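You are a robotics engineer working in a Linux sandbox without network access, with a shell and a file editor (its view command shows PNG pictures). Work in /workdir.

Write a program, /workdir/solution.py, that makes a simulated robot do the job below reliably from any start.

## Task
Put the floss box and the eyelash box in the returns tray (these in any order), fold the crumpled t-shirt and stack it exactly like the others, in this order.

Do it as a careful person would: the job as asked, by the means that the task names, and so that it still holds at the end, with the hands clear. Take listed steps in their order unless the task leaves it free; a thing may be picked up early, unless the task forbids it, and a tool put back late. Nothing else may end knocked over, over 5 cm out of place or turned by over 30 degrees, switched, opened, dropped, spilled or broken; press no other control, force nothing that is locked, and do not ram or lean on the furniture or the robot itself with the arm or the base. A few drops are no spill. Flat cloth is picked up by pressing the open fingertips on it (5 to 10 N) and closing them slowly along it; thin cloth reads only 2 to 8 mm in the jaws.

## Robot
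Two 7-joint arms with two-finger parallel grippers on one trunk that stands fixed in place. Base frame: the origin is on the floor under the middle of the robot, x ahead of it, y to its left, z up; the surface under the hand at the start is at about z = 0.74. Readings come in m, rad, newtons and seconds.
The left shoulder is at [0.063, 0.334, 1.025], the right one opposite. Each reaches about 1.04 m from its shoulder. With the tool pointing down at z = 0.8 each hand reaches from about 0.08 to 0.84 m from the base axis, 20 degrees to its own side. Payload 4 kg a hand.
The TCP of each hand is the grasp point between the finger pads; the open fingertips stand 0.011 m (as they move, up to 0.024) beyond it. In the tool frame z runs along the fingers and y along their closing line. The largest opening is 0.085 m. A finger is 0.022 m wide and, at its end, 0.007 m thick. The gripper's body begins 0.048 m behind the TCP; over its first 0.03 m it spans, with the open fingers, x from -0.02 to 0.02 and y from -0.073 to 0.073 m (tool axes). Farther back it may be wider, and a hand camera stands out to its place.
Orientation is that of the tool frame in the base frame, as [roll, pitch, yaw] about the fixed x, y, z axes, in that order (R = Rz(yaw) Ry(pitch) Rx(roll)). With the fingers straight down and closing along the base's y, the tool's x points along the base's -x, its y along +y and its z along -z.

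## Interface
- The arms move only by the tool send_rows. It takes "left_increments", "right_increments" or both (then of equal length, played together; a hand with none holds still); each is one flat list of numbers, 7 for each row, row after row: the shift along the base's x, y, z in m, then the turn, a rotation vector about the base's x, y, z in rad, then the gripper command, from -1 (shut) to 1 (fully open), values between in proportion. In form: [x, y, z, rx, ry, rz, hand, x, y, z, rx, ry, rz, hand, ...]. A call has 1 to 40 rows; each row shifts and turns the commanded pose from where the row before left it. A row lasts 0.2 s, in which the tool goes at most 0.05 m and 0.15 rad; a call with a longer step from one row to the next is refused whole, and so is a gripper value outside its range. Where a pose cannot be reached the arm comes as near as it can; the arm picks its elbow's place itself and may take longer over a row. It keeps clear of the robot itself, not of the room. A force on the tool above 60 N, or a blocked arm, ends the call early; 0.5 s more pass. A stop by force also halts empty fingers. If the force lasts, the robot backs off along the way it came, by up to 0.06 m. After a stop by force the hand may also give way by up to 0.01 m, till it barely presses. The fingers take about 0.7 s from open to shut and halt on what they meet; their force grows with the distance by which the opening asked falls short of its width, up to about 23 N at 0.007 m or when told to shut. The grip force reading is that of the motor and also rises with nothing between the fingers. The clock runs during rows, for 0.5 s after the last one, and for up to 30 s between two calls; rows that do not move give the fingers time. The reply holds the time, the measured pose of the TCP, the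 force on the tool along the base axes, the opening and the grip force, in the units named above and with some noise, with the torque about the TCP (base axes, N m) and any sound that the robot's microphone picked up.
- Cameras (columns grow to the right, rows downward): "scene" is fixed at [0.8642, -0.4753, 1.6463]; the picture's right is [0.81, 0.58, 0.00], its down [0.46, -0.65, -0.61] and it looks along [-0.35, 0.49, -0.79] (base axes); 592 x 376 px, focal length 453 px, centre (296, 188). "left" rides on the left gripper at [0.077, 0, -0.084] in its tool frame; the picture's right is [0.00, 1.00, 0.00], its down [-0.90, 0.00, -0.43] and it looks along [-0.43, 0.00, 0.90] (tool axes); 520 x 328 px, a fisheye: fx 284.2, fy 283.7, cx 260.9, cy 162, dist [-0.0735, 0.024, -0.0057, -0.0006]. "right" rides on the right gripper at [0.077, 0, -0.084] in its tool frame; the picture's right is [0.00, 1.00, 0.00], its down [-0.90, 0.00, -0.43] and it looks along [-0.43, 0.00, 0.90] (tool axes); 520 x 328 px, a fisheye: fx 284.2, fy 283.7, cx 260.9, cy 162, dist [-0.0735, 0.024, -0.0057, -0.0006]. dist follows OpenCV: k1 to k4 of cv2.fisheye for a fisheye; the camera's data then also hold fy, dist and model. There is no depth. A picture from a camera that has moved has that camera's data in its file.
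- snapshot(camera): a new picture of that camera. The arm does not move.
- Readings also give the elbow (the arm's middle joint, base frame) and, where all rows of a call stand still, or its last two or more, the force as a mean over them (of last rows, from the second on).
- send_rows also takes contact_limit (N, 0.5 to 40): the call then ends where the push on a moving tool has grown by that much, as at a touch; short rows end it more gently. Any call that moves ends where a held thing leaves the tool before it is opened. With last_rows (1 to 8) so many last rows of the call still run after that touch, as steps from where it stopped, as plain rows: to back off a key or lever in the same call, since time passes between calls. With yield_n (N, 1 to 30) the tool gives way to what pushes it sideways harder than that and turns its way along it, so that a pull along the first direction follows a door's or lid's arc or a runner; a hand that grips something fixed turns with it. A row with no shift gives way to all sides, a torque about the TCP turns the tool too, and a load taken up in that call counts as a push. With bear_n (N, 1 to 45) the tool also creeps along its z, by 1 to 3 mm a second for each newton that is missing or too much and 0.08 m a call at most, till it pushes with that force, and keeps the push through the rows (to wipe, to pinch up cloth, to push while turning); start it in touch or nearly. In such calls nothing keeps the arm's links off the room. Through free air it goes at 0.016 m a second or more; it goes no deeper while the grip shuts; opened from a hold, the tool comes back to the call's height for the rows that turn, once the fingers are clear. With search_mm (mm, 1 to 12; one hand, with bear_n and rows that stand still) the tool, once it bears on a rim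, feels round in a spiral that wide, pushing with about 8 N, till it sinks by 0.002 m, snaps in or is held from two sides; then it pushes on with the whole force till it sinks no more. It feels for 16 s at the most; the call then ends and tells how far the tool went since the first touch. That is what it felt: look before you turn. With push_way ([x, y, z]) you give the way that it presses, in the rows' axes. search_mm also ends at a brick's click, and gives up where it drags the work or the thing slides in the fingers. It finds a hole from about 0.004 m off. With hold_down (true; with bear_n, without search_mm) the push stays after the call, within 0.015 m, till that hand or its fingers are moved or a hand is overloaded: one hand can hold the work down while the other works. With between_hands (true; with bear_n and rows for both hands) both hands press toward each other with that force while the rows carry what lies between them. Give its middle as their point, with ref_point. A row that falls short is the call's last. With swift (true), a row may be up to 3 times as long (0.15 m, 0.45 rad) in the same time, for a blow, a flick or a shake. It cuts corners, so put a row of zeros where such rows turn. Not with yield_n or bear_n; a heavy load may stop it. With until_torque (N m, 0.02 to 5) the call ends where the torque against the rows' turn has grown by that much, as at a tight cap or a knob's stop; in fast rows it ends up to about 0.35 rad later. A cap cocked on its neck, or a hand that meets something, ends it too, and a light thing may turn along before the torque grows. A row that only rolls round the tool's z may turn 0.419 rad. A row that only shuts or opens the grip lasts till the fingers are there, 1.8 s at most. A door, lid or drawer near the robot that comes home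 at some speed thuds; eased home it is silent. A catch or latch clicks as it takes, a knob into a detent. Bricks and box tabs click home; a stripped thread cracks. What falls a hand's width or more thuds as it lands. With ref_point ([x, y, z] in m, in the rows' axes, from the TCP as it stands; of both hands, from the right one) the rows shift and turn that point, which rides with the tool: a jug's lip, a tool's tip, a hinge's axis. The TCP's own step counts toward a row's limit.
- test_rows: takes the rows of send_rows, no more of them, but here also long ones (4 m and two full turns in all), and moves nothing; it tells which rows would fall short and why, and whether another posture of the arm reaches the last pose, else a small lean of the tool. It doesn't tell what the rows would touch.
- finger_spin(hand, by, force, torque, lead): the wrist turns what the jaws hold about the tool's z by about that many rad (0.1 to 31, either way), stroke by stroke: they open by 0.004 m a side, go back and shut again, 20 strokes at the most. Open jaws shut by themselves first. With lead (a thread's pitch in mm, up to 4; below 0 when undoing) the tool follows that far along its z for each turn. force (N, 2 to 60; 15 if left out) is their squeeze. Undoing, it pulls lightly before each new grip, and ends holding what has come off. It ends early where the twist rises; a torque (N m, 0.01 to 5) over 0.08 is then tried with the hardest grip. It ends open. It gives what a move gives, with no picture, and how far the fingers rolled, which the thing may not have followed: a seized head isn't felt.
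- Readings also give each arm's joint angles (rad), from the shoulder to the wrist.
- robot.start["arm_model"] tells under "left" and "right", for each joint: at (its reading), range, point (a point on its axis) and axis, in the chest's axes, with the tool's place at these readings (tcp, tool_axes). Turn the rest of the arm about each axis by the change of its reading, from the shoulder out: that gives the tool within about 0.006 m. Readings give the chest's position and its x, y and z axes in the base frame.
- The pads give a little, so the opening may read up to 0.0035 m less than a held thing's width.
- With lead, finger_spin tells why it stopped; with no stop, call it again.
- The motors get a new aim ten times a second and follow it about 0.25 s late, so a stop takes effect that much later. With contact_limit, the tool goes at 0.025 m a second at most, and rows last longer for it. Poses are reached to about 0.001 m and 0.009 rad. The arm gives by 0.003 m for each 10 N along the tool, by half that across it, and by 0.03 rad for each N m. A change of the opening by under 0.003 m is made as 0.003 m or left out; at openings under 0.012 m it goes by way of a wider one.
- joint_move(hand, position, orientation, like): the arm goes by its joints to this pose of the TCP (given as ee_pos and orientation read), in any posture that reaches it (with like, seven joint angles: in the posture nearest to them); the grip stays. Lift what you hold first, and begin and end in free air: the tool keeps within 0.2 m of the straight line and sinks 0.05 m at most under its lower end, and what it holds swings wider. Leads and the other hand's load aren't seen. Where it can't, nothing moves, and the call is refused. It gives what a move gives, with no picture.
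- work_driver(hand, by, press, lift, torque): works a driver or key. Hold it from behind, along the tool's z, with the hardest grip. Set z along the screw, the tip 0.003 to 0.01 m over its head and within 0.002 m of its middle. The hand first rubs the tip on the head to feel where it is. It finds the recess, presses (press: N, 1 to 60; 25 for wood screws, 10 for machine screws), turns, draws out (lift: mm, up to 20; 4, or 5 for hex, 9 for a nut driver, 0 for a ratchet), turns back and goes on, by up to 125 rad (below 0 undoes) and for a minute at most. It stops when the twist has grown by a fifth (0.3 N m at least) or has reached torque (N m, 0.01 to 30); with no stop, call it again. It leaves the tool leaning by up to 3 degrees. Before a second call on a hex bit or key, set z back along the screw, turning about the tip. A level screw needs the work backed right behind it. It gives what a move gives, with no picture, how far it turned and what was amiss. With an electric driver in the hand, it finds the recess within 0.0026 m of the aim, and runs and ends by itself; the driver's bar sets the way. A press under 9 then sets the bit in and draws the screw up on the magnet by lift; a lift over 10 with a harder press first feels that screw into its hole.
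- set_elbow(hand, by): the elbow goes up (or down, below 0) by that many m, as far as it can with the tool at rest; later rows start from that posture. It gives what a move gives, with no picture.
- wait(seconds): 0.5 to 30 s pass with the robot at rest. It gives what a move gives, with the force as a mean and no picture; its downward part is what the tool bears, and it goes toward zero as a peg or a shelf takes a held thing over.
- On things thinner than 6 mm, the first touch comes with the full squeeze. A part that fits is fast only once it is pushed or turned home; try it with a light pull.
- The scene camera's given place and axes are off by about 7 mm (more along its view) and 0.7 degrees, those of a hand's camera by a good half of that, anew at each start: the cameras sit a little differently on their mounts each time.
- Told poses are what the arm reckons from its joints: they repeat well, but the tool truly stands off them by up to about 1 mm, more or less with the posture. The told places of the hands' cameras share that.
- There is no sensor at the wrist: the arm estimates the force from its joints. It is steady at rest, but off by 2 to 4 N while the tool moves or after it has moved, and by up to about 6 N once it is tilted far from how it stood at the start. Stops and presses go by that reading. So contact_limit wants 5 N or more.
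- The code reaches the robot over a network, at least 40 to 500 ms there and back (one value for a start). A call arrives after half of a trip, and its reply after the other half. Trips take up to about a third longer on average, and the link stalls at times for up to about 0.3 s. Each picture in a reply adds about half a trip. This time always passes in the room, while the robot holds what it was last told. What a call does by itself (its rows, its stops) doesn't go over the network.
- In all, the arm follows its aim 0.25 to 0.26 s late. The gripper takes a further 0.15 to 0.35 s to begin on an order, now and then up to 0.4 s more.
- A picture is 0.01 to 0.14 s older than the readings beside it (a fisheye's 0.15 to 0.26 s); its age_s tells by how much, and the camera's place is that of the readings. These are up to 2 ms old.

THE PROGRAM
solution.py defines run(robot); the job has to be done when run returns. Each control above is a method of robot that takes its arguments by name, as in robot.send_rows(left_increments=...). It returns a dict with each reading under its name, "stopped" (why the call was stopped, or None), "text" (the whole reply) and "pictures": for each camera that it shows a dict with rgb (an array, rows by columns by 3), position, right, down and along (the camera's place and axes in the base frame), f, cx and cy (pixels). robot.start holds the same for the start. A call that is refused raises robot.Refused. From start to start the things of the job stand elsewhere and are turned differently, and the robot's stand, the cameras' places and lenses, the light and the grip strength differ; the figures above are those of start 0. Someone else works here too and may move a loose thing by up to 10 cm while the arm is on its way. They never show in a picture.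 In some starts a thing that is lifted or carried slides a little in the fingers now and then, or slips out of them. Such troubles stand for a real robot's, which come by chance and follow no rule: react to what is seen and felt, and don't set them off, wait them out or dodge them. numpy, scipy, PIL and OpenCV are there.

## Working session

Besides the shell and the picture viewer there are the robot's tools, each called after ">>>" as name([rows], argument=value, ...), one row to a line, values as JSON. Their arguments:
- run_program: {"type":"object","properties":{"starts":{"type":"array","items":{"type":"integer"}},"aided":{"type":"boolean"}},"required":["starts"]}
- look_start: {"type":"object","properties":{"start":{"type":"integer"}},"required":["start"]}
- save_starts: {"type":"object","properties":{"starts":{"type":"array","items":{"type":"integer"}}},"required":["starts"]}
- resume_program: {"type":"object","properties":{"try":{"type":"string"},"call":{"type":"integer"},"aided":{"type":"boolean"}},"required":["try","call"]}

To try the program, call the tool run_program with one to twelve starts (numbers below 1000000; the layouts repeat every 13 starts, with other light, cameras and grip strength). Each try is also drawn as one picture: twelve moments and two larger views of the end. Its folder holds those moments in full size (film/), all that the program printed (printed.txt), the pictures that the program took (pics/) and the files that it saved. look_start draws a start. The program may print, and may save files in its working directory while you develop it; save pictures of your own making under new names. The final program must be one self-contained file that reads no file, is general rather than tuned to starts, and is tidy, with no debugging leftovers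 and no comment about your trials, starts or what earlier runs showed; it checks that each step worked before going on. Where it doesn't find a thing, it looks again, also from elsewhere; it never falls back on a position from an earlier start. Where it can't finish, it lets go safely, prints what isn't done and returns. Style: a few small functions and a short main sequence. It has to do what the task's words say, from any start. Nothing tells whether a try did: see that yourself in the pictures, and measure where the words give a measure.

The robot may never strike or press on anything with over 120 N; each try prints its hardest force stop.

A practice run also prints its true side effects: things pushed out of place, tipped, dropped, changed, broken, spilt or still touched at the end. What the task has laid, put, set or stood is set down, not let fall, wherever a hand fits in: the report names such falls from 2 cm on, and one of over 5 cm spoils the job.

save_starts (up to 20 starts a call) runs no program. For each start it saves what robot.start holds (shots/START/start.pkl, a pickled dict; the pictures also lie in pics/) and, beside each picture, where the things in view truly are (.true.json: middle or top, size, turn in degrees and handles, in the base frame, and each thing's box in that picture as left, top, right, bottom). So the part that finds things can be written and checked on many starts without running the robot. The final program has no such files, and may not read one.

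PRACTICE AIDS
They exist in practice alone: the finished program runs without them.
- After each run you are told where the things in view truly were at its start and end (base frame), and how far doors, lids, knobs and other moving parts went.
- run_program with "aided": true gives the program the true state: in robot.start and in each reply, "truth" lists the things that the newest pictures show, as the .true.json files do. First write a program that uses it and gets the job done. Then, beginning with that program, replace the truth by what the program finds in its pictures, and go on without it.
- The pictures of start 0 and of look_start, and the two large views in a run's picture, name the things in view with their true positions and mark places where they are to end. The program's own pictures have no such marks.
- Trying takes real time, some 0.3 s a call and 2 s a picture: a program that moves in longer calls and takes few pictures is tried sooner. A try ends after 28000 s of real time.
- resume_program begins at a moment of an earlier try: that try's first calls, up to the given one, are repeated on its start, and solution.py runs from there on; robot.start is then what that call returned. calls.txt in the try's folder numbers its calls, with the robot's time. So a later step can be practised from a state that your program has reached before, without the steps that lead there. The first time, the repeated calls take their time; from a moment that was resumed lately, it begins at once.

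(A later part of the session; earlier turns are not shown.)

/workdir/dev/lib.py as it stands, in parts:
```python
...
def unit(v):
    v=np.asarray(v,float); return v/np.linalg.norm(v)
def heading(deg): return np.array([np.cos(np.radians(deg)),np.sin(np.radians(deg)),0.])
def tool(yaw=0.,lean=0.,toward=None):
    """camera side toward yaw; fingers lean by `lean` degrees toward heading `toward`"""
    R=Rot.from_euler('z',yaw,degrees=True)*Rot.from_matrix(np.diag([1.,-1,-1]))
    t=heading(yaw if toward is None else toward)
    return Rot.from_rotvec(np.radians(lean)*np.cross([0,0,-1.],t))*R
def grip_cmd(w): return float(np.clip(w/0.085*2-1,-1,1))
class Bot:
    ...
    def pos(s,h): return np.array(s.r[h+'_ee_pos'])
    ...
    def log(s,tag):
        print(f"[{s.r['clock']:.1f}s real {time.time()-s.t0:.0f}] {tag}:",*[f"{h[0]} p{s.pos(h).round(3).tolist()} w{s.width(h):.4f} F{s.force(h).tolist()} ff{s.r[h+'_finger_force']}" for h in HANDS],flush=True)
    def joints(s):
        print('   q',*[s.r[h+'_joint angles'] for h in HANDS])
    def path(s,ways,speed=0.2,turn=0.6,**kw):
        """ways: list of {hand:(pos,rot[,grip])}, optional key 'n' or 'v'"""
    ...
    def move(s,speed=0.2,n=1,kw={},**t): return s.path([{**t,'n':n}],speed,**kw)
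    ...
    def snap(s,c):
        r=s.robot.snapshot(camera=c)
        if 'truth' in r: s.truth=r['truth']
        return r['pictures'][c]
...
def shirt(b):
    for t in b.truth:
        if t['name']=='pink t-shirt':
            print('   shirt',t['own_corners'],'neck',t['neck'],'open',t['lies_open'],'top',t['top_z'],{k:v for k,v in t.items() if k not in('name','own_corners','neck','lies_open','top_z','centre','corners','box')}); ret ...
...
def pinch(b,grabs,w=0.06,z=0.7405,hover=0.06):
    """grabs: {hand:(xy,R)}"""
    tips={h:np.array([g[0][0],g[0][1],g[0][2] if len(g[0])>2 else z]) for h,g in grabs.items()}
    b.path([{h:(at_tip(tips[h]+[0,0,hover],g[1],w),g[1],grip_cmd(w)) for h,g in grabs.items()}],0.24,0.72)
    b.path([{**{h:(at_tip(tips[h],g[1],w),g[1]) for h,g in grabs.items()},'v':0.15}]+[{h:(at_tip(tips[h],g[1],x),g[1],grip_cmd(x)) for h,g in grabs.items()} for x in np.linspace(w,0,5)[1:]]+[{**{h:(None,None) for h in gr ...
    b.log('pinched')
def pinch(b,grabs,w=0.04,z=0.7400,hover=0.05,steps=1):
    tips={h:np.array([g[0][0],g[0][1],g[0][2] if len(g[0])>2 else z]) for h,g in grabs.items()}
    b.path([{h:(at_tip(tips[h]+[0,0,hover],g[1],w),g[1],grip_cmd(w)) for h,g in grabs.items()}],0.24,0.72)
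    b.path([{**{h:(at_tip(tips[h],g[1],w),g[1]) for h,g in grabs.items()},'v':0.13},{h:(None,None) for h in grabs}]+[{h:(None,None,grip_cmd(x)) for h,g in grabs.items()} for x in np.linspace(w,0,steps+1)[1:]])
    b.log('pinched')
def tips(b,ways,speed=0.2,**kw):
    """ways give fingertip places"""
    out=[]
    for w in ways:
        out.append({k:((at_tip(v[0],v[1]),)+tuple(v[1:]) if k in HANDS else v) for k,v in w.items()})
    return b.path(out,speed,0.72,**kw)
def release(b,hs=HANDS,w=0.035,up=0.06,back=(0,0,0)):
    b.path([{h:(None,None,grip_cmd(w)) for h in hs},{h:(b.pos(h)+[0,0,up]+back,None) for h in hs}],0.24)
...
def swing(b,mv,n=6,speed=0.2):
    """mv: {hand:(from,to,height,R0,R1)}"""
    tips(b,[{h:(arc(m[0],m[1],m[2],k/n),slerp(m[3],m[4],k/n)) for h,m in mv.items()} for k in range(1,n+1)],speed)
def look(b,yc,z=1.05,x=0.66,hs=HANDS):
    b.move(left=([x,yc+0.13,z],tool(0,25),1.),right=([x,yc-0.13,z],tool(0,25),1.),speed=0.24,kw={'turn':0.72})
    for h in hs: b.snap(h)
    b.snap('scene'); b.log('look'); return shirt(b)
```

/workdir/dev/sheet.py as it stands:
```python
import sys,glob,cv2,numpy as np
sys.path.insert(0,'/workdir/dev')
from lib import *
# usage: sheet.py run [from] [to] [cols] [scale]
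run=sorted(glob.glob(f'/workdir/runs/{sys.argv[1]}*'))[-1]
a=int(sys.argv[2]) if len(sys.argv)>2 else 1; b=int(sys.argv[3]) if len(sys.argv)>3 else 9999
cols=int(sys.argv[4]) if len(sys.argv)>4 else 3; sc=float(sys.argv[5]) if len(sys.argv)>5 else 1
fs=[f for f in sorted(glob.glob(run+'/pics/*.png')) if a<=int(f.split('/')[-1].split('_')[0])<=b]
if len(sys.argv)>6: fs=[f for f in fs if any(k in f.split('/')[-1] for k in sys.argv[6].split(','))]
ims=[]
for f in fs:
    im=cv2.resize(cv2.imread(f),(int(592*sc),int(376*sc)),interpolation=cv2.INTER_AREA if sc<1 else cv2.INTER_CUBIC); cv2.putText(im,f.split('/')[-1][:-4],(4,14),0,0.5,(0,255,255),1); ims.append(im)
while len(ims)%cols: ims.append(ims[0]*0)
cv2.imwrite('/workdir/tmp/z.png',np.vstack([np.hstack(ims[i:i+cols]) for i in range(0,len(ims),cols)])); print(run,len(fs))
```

View /workdir/tmp/z.png

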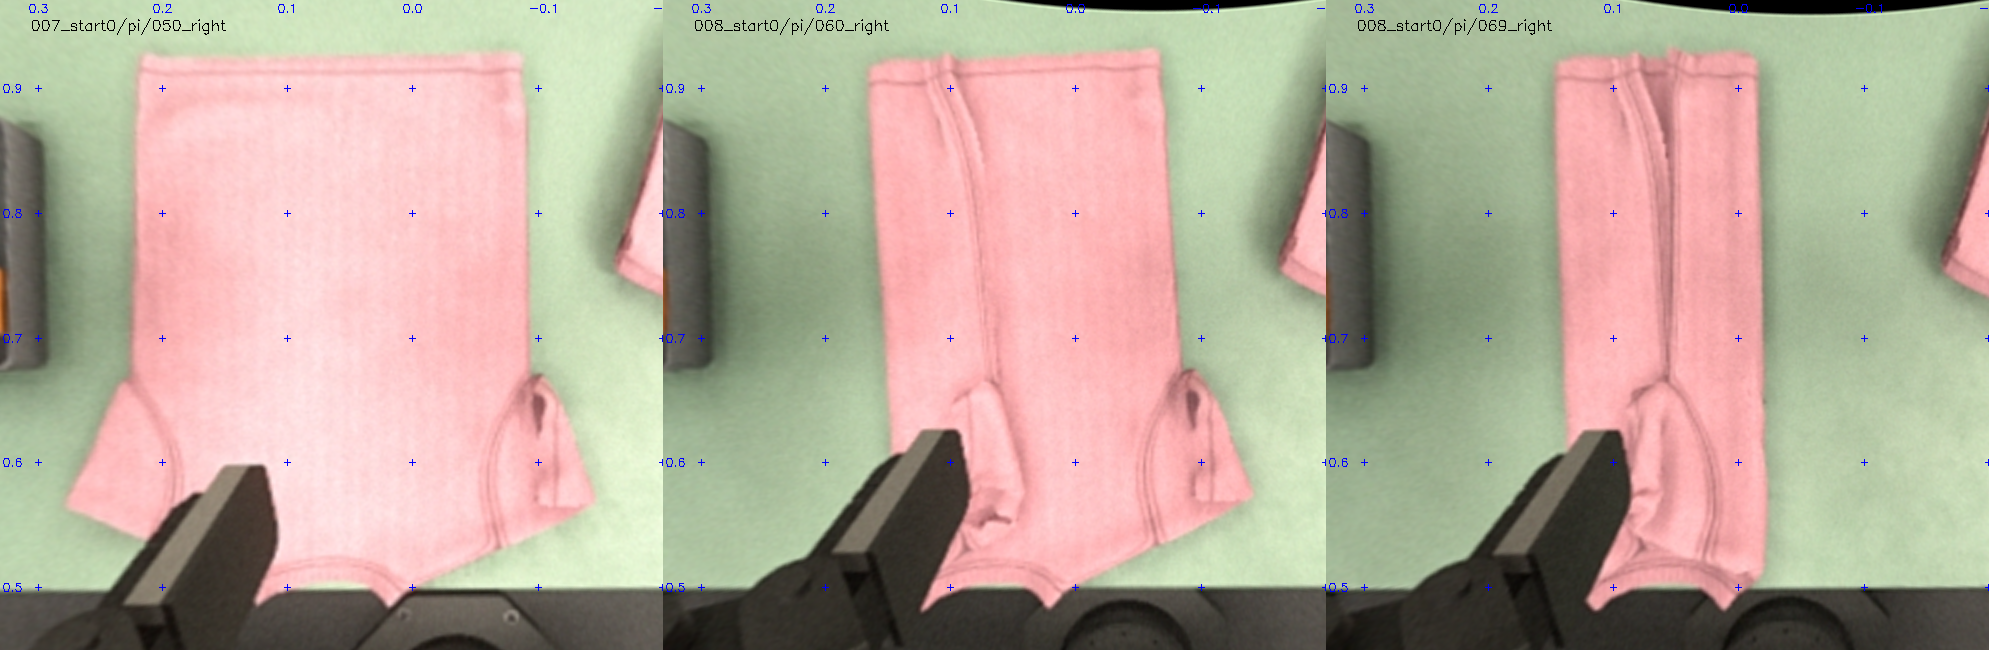

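```bash
cd /workdir; cat >> dev/lib.py <<'EOF'
def turned(R,axis,deg): return Rot.from_rotvec(np.radians(deg)*unit(axis))*R
EOF
cat > /workdir/solution.py <<'EOF'
import sys; sys.path.insert(0,'/workdir/dev')
from lib import *
def run(robot):
    b=Bot(robot)
    yc=0.065; xh=0.925
    mv={}
    for s,h in ((1,'left'),(-1,'right')):
        a=np.array([xh-0.014,yc+s*0.062,0.739]); R0=tool(-s*35,43)
        mv[h]=(a,np.array([0.54,a[1],0.772]),0.12,R0,tool(-s*25,55))
    pinch(b,{h:(m[0],m[3]) for h,m in mv.items()},w=0.045); b.joints(); b.snap('left'); b.snap('right')
    swing(b,mv,8,0.2); b.log('half'); b.snap('scene'); b.snap('left'); b.snap('right')
    release(b,w=0.03,up=0.05,back=(-0.03,0,0))
    b.move(left=([0.55,0.25,1.0],tool(0,25),1.),right=([0.58,yc,1.0],tool(20,25),1.),speed=0.24,kw={'turn':0.72})
    b.snap('right'); b.snap('left'); b.snap('scene'); t=shirt(b); print(t['corners'])
    xf=sorted(c[0] for c in t['corners'])[-2]
    R=tool(90,22)
    pinch(b,{'right':([xf-0.008,yc,0.739],R)},w=0.06,hover=0.07); b.snap('right'); b.snap('scene')
    c=np.array([0.824,-0.273,0.802]); a=-21; u=heading(a); up=np.array([0,0,1.])
    Rt=lambda lean:turned(turned(R,[0,-1,0],lean),up,a)
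    tips(b,[{'right':([xf-0.06,yc,0.88],R)},{'right':([xf-0.08,yc,1.04],R)}],0.15); b.log('hang'); b.snap('scene'); b.snap('left'); shirt(b)
    tips(b,[{'right':(c+0.13*u+0.27*up,Rt(60))}],0.2); b.log('above'); b.joints(); b.snap('scene'); b.snap('right'); shirt(b)
    tips(b,[{'right':(c+0.14*u+0.2*up,Rt(65))},{'right':(c+0.03*u+0.11*up,Rt(70))}],0.12); b.snap('scene')
    tips(b,[{'right':(c-0.085*u+0.008*up,Rt(75))}],0.12); b.log('laid'); b.joints(); b.snap('scene'); b.snap('right'); shirt(b)
    b.path([{'right':(None,None,grip_cmd(0.025))},{'right':(b.pos('right')-0.07*u+0.005*up,None),'v':0.1},{'right':(b.pos('right')-0.09*u+0.1*up,None)},{'right':([0.76,-0.27,1.05],tool(0,25),1.)}],0.24,0.72)
    b.snap('right'); b.snap('scene'); print(shirt(b))
    b.move(right=([0.62,-0.22,0.88],tool(-15,75)),speed=0.24); b.snap('right')
EOF
```

```text
(no output)
```

>>> resume_program(try="008_start0", call=49, aided=true)

```text
start 0: the program ran to its end; ended at 182 s after 33 calls; force stops 0; side effects: none; picture: runs/009_start0/film.png
truly, at the start (base frame, m): floss box middle [0.592, 0.32, 0.752], turned 15.0 degrees; returns top [0.767, 0.358, 0.744], turned -89.0 degrees; eyelash box middle [0.583, -0.277, 0.75], turned -165.0 degrees; pink t-shirt middle [0.746, 0.118, 0.752], its own corners (two of the hem, then the upper outer ends) [[0.893, 0.18, 0.762], [0.693, 0.121, 0.771], [0.688, -0.119, 0.741], [0.626, 0.206, 0.753]], the middle of its top edge [0.801, 0.107, 0.742], 42% lying open; returns tray middle [0.767, 0.358, 0.76], turned -89.0 degrees; folded pink t-shirt middle [0.824, -0.273, 0.792], turned -111.0 degrees; folded pink t-shirt middle [0.821, -0.273, 0.771], turned -110.0 degrees; folded pink t-shirt middle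 [0.825, -0.278, 0.75], turned -112.0 degrees
truly, at the end (base frame, m): floss box middle [0.806, 0.358, 0.756], turned 91.0 degrees; returns top [0.767, 0.358, 0.744], turned -89.0 degrees; eyelash box middle [0.726, 0.355, 0.754], turned -179.0 degrees; pink t-shirt middle [0.789, -0.262, 0.82], its own corners (two of the hem, then the upper outer ends) [[0.923, -0.265, 0.81], [0.903, -0.32, 0.814], [0.819, -0.241, 0.825], [0.824, -0.255, 0.823]], the middle of its top edge [0.881, -0.306, 0.82], 23% lying open; folded pink t-shirt middle [0.803, -0.265, 0.792], turned -111.0 degrees; folded pink t-shirt middle [0.801, -0.265, 0.771], turned -110.0 degrees; folded pink t-shirt middle [0.805, -0.271, 0.75], turned -113.0 degrees; returns tray middle [0.767, 0.358, 0.76], turned -89.0 degrees
.899, 0.132, 0.769] w0.0036 F[-2.0, -1.2, 4.3] ff23.3 r p[0.899, -0.004, 0.768] w0.0040 F[-0.3, 3.8, 5.4] ff22.7
   q [-0.115, 1.363, -0.721, 0.831, 0.499, 0.422, 0.386] [0.161, 1.391, -0.525, 0.641, 0.353, 0.45, 0.274]
[142.2s real 73] half: l p[0.521, 0.138, 0.79] w0.0036 F[-0.1, -1.0, 0.1] ff23.1 r p[0.521, -0.008, 0.79] w0.0040 F[1.2, 4.7, 1.4] ff23.3
   ! None ['left hand out of reach, approached as far as the arm can: row 2 (row 2: joint 4 at its end (1 is at the shoulder); short by 0.006 m and 0.0 rad)']
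   shirt [[0.552, 0.081, 0.783], [0.538, 0.044, 0.787], [0.562, 0.083, 0.758], [0.572, 0.071, 0.753]] neck [0.514, 0.057, 0.742] open 0.21 top 0.799 {}
[[0.68, 0.136, 0.753], [0.516, 0.147, 0.768], [0.511, -0.013, 0.766], [0.694, -0.016, 0.753]]
[158.5s real 155] pinched: l p[0.55, 0.249, 0.999] w0.0853 F[2.1, -0.1, -0.6] ff0.0 r p[0.673, 0.061, 0.775] w0.0108 F[-3.3, 0.7, 16.7] ff21.2
[162.1s real 202] hang: l p[0.55, 0.249, 0.999] w0.0853 F[2.3, 0.3, -0.7] ff0.1 r p[0.598, 0.053, 1.052] w0.0096 F[1.1, 0.7, -1.6] ff18.5
   shirt [[0.593, 0.099, 0.835], [0.566, 0.046, 0.833], [0.595, 0.086, 0.939], [0.601, 0.075, 0.933]] neck [0.611, 0.06, 0.853] open 0.09 top 1.058 {}
[166.1s real 246] above: l p[0.55, 0.249, 0.999] w0.0853 F[2.2, 0.6, -1.0] ff0.1 r p[0.923, -0.321, 1.091] w0.0088 F[0.4, 5.0, 0.0] ff16.8
   q [0.649, 0.239, 0.532, 1.874, -0.093, 0.627, -0.091] [-0.021, 0.761, -0.009, 1.112, -0.342, 0.199, 1.74]
   shirt [[0.985, -0.306, 0.879], [0.945, -0.316, 0.876], [0.976, -0.303, 0.989], [0.98, -0.314, 0.985]] neck [0.991, -0.339, 0.918] open 0.09 top 1.097 {}
[171.7s real 313] laid: l p[0.55, 0.249, 0.999] w0.0853 F[2.0, 0.8, -0.7] ff0.1 r p[0.721, -0.244, 0.824] w0.0088 F[-1.7, 4.9, -1.5] ff16.7
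   q [0.649, 0.239, 0.532, 1.874, -0.093, 0.628, -0.091] [-0.073, 1.169, -0.377, 2.047, -0.131, -1.407, 1.817]
   shirt [[0.944, -0.272, 0.81], [0.925, -0.326, 0.814], [0.84, -0.248, 0.826], [0.845, -0.262, 0.823]] neck [0.903, -0.313, 0.82] open 0.23 top 0.85 {}
   shirt [[0.923, -0.265, 0.81], [0.903, -0.32, 0.814], [0.819, -0.241, 0.825], [0.824, -0.255, 0.823]] neck [0.881, -0.306, 0.82] open 0.23 top 0.844 {}
{'name': 'pink t-shirt', 'centre': [0.789, -0.262, 0.82], 'corners': [[0.733, -0.168, 0.81], [0.679, -0.304, 0.829], [0.885, -0.355, 0.804], [0.927, -0.244, 0.812]], 'top_z': 0.844, 'own_corners': [[0.923, -0.265, 0.81], [0.903, -0.32, 0.814], [0.819, -0.241, 0.825], [0.824, -0.255, 0.823]], 'lies_open': 0.23, 'neck': [0.881, -0.306, 0.82]}
```

```bash
cd /workdir;  python3 dev/sheet.py 009 1 999 4 0.8
```

```text
/workdir/runs/009_start0 20
```

View /workdir/tmp/z.png

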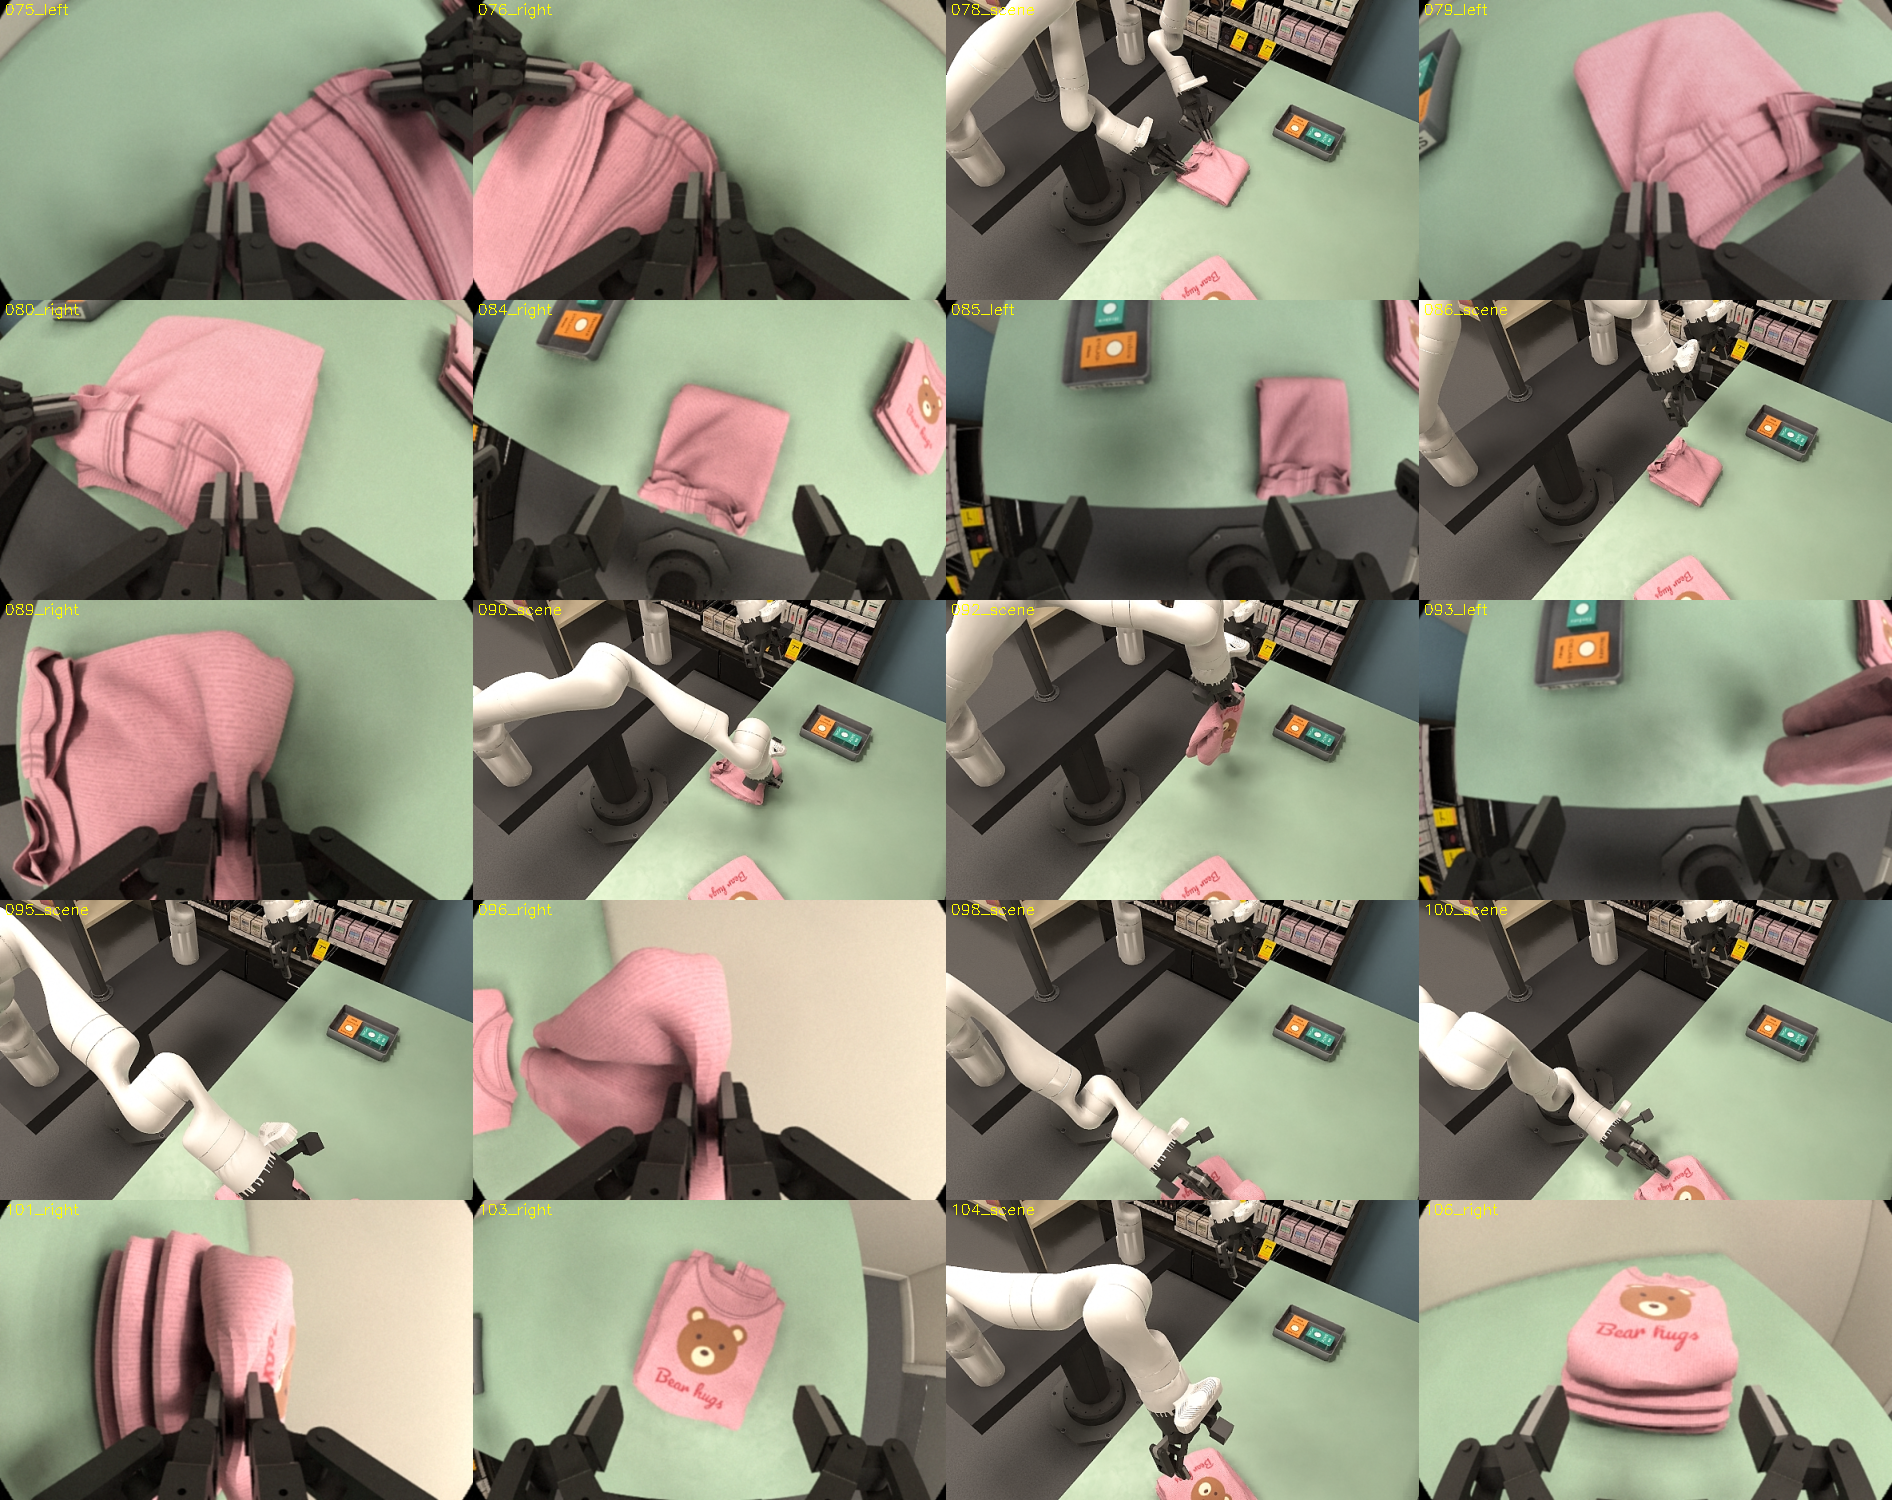

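```bash
cd /workdir; cat > /workdir/solution.py <<'EOF'
import sys; sys.path.insert(0,'/workdir/dev')
from lib import *
def run(robot):
    b=Bot(robot)
    yc=(b.pos('left')[1]+b.pos('right')[1])/2
    two=lambda x,z,hw,lean:{'left':([x,yc+hw,z],tool(0,lean)),'right':([x,yc-hw,z],tool(0,lean))}
    tips(b,[two(0.77,1.04,0.225,35),two(0.74,1.0,0.225,35),two(0.60,0.90,0.225,35),two(0.455,0.875,0.225,35),two(0.44,0.78,0.23,35)]); b.log('beyond'); b.snap('scene'); b.snap('left'); b.snap('right'); shirt(b)
    tips(b,[two(0.45,0.752,0.235,35),two(0.515,0.746,0.24,35)],0.15); b.log('laid'); b.snap('scene'); shirt(b)
    release(b)
    oc=np.array(look(b,yc,1.08,0.6)['own_corners'])
    A,B=sorted(oc[:2],key=lambda p:-p[1])
    pinch(b,{'left':(A[:2]+[-0.012,-0.006],tool(0,25)),'right':(B[:2]+[-0.012,0.006],tool(0,25))},w=0.03,z=0.7392)
    b.snap('left'); b.snap('right')
    hw=(A[1]-B[1])/2-0.006
    tips(b,[two(A[0]+0.02,0.755,hw,25),two(0.895,0.755,hw,35),two(0.90,0.743,hw,35)],0.15); b.log('drawn'); b.snap('scene'); shirt(b)
    release(b,w=0.025)
    look(b,yc,1.08,0.6)
EOF
```

```text
(no output)
```

>>> resume_program(try="006_start0", call=19, aided=true)

```text
start 0: the program crashed; ended at 88 s after 11 calls; force stops 0; side effects: bear tee on the floor; picture: runs/010_start0/film.png
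truly, at the start (base frame, m): floss box middle [0.592, 0.32, 0.752], turned 15.0 degrees; returns top [0.767, 0.358, 0.744], turned -89.0 degrees; eyelash box middle [0.583, -0.277, 0.75], turned -165.0 degrees; pink t-shirt middle [0.746, 0.118, 0.752], its own corners (two of the hem, then the upper outer ends) [[0.893, 0.18, 0.762], [0.693, 0.121, 0.771], [0.688, -0.119, 0.741], [0.626, 0.206, 0.753]], the middle of its top edge [0.801, 0.107, 0.742], 42% lying open; returns tray middle [0.767, 0.358, 0.76], turned -89.0 degrees; folded pink t-shirt middle [0.824, -0.273, 0.792], turned -111.0 degrees; folded pink t-shirt middle [0.821, -0.273, 0.771], turned -110.0 degrees; folded pink t-shirt middle [0.825, -0.278, 0.75], turned -112.0 degrees
truly, at the end (base frame, m): floss box middle [0.806, 0.358, 0.756], turned 91.0 degrees; returns top [0.767, 0.358, 0.744], turned -89.0 degrees; eyelash box middle [0.726, 0.355, 0.754], turned -179.0 degrees; returns tray middle [0.767, 0.358, 0.76], turned -89.0 degrees; folded pink t-shirt middle [0.824, -0.273, 0.792], turned -111.0 degrees; folded pink t-shirt middle [0.821, -0.273, 0.771], turned -110.0 degrees
   ! None ['left hand out of reach, approached as far as the arm can: row 15 (row 15: joint 4 at its end (1 is at the shoulder); short by 0.012 m and 0.0 rad)']
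[80.4s real 56] beyond: l p[0.44, 0.296, 0.881] w0.0044 F[0.1, 0.6, 1.2] ff4.7 r p[0.436, -0.156, 0.869] w0.0048 F[2.0, 3.8, -0.3] ff4.3
   shirt [[0.682, 0.234, 0.742], [0.672, -0.087, 0.742], [0.449, -0.158, 0.846], [0.441, 0.296, 0.859]] neck [0.489, 0.078, 0.791] open 0.54 top 0.897 {}
   ! None ['left hand out of reach, approached as far as the arm can: row 1 (row 1: joint 4 at its end (1 is at the shoulder); short by 0.018 m and 0.0 rad)']
[82.2s real 84] laid: l p[0.442, 0.296, 0.873] w0.0044 F[0.4, -1.7, -0.3] ff5.1 r p[0.437, -0.159, 0.846] w0.0048 F[1.0, 4.8, -0.2] ff4.7
   shirt [[0.682, 0.235, 0.742], [0.671, -0.087, 0.742], [0.449, -0.16, 0.823], [0.443, 0.296, 0.851]] neck [0.489, 0.08, 0.777] open 0.53 top 0.889 {}
[86.6s real 123] look: l p[0.6, 0.2, 1.079] w0.0853 F[-0.2, -0.7, 0.9] ff0.0 r p[0.6, -0.06, 1.079] w0.0853 F[1.2, 2.3, -0.4] ff0.0
Traceback (most recent call last):
  File "solution.py", line 10, in run
    oc=np.array(look(b,yc,1.08,0.6)['own_corners'])
                ~~~~~~~~~~~~~~~~~~~^^^^^^^^^^^^^^^
TypeError: 'NoneType' object is not subscriptable
```

```bash
cd /workdir;  python3 dev/sheet.py 010 1 999 4 0.8
```

```text
/workdir/runs/010_start0 7
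```

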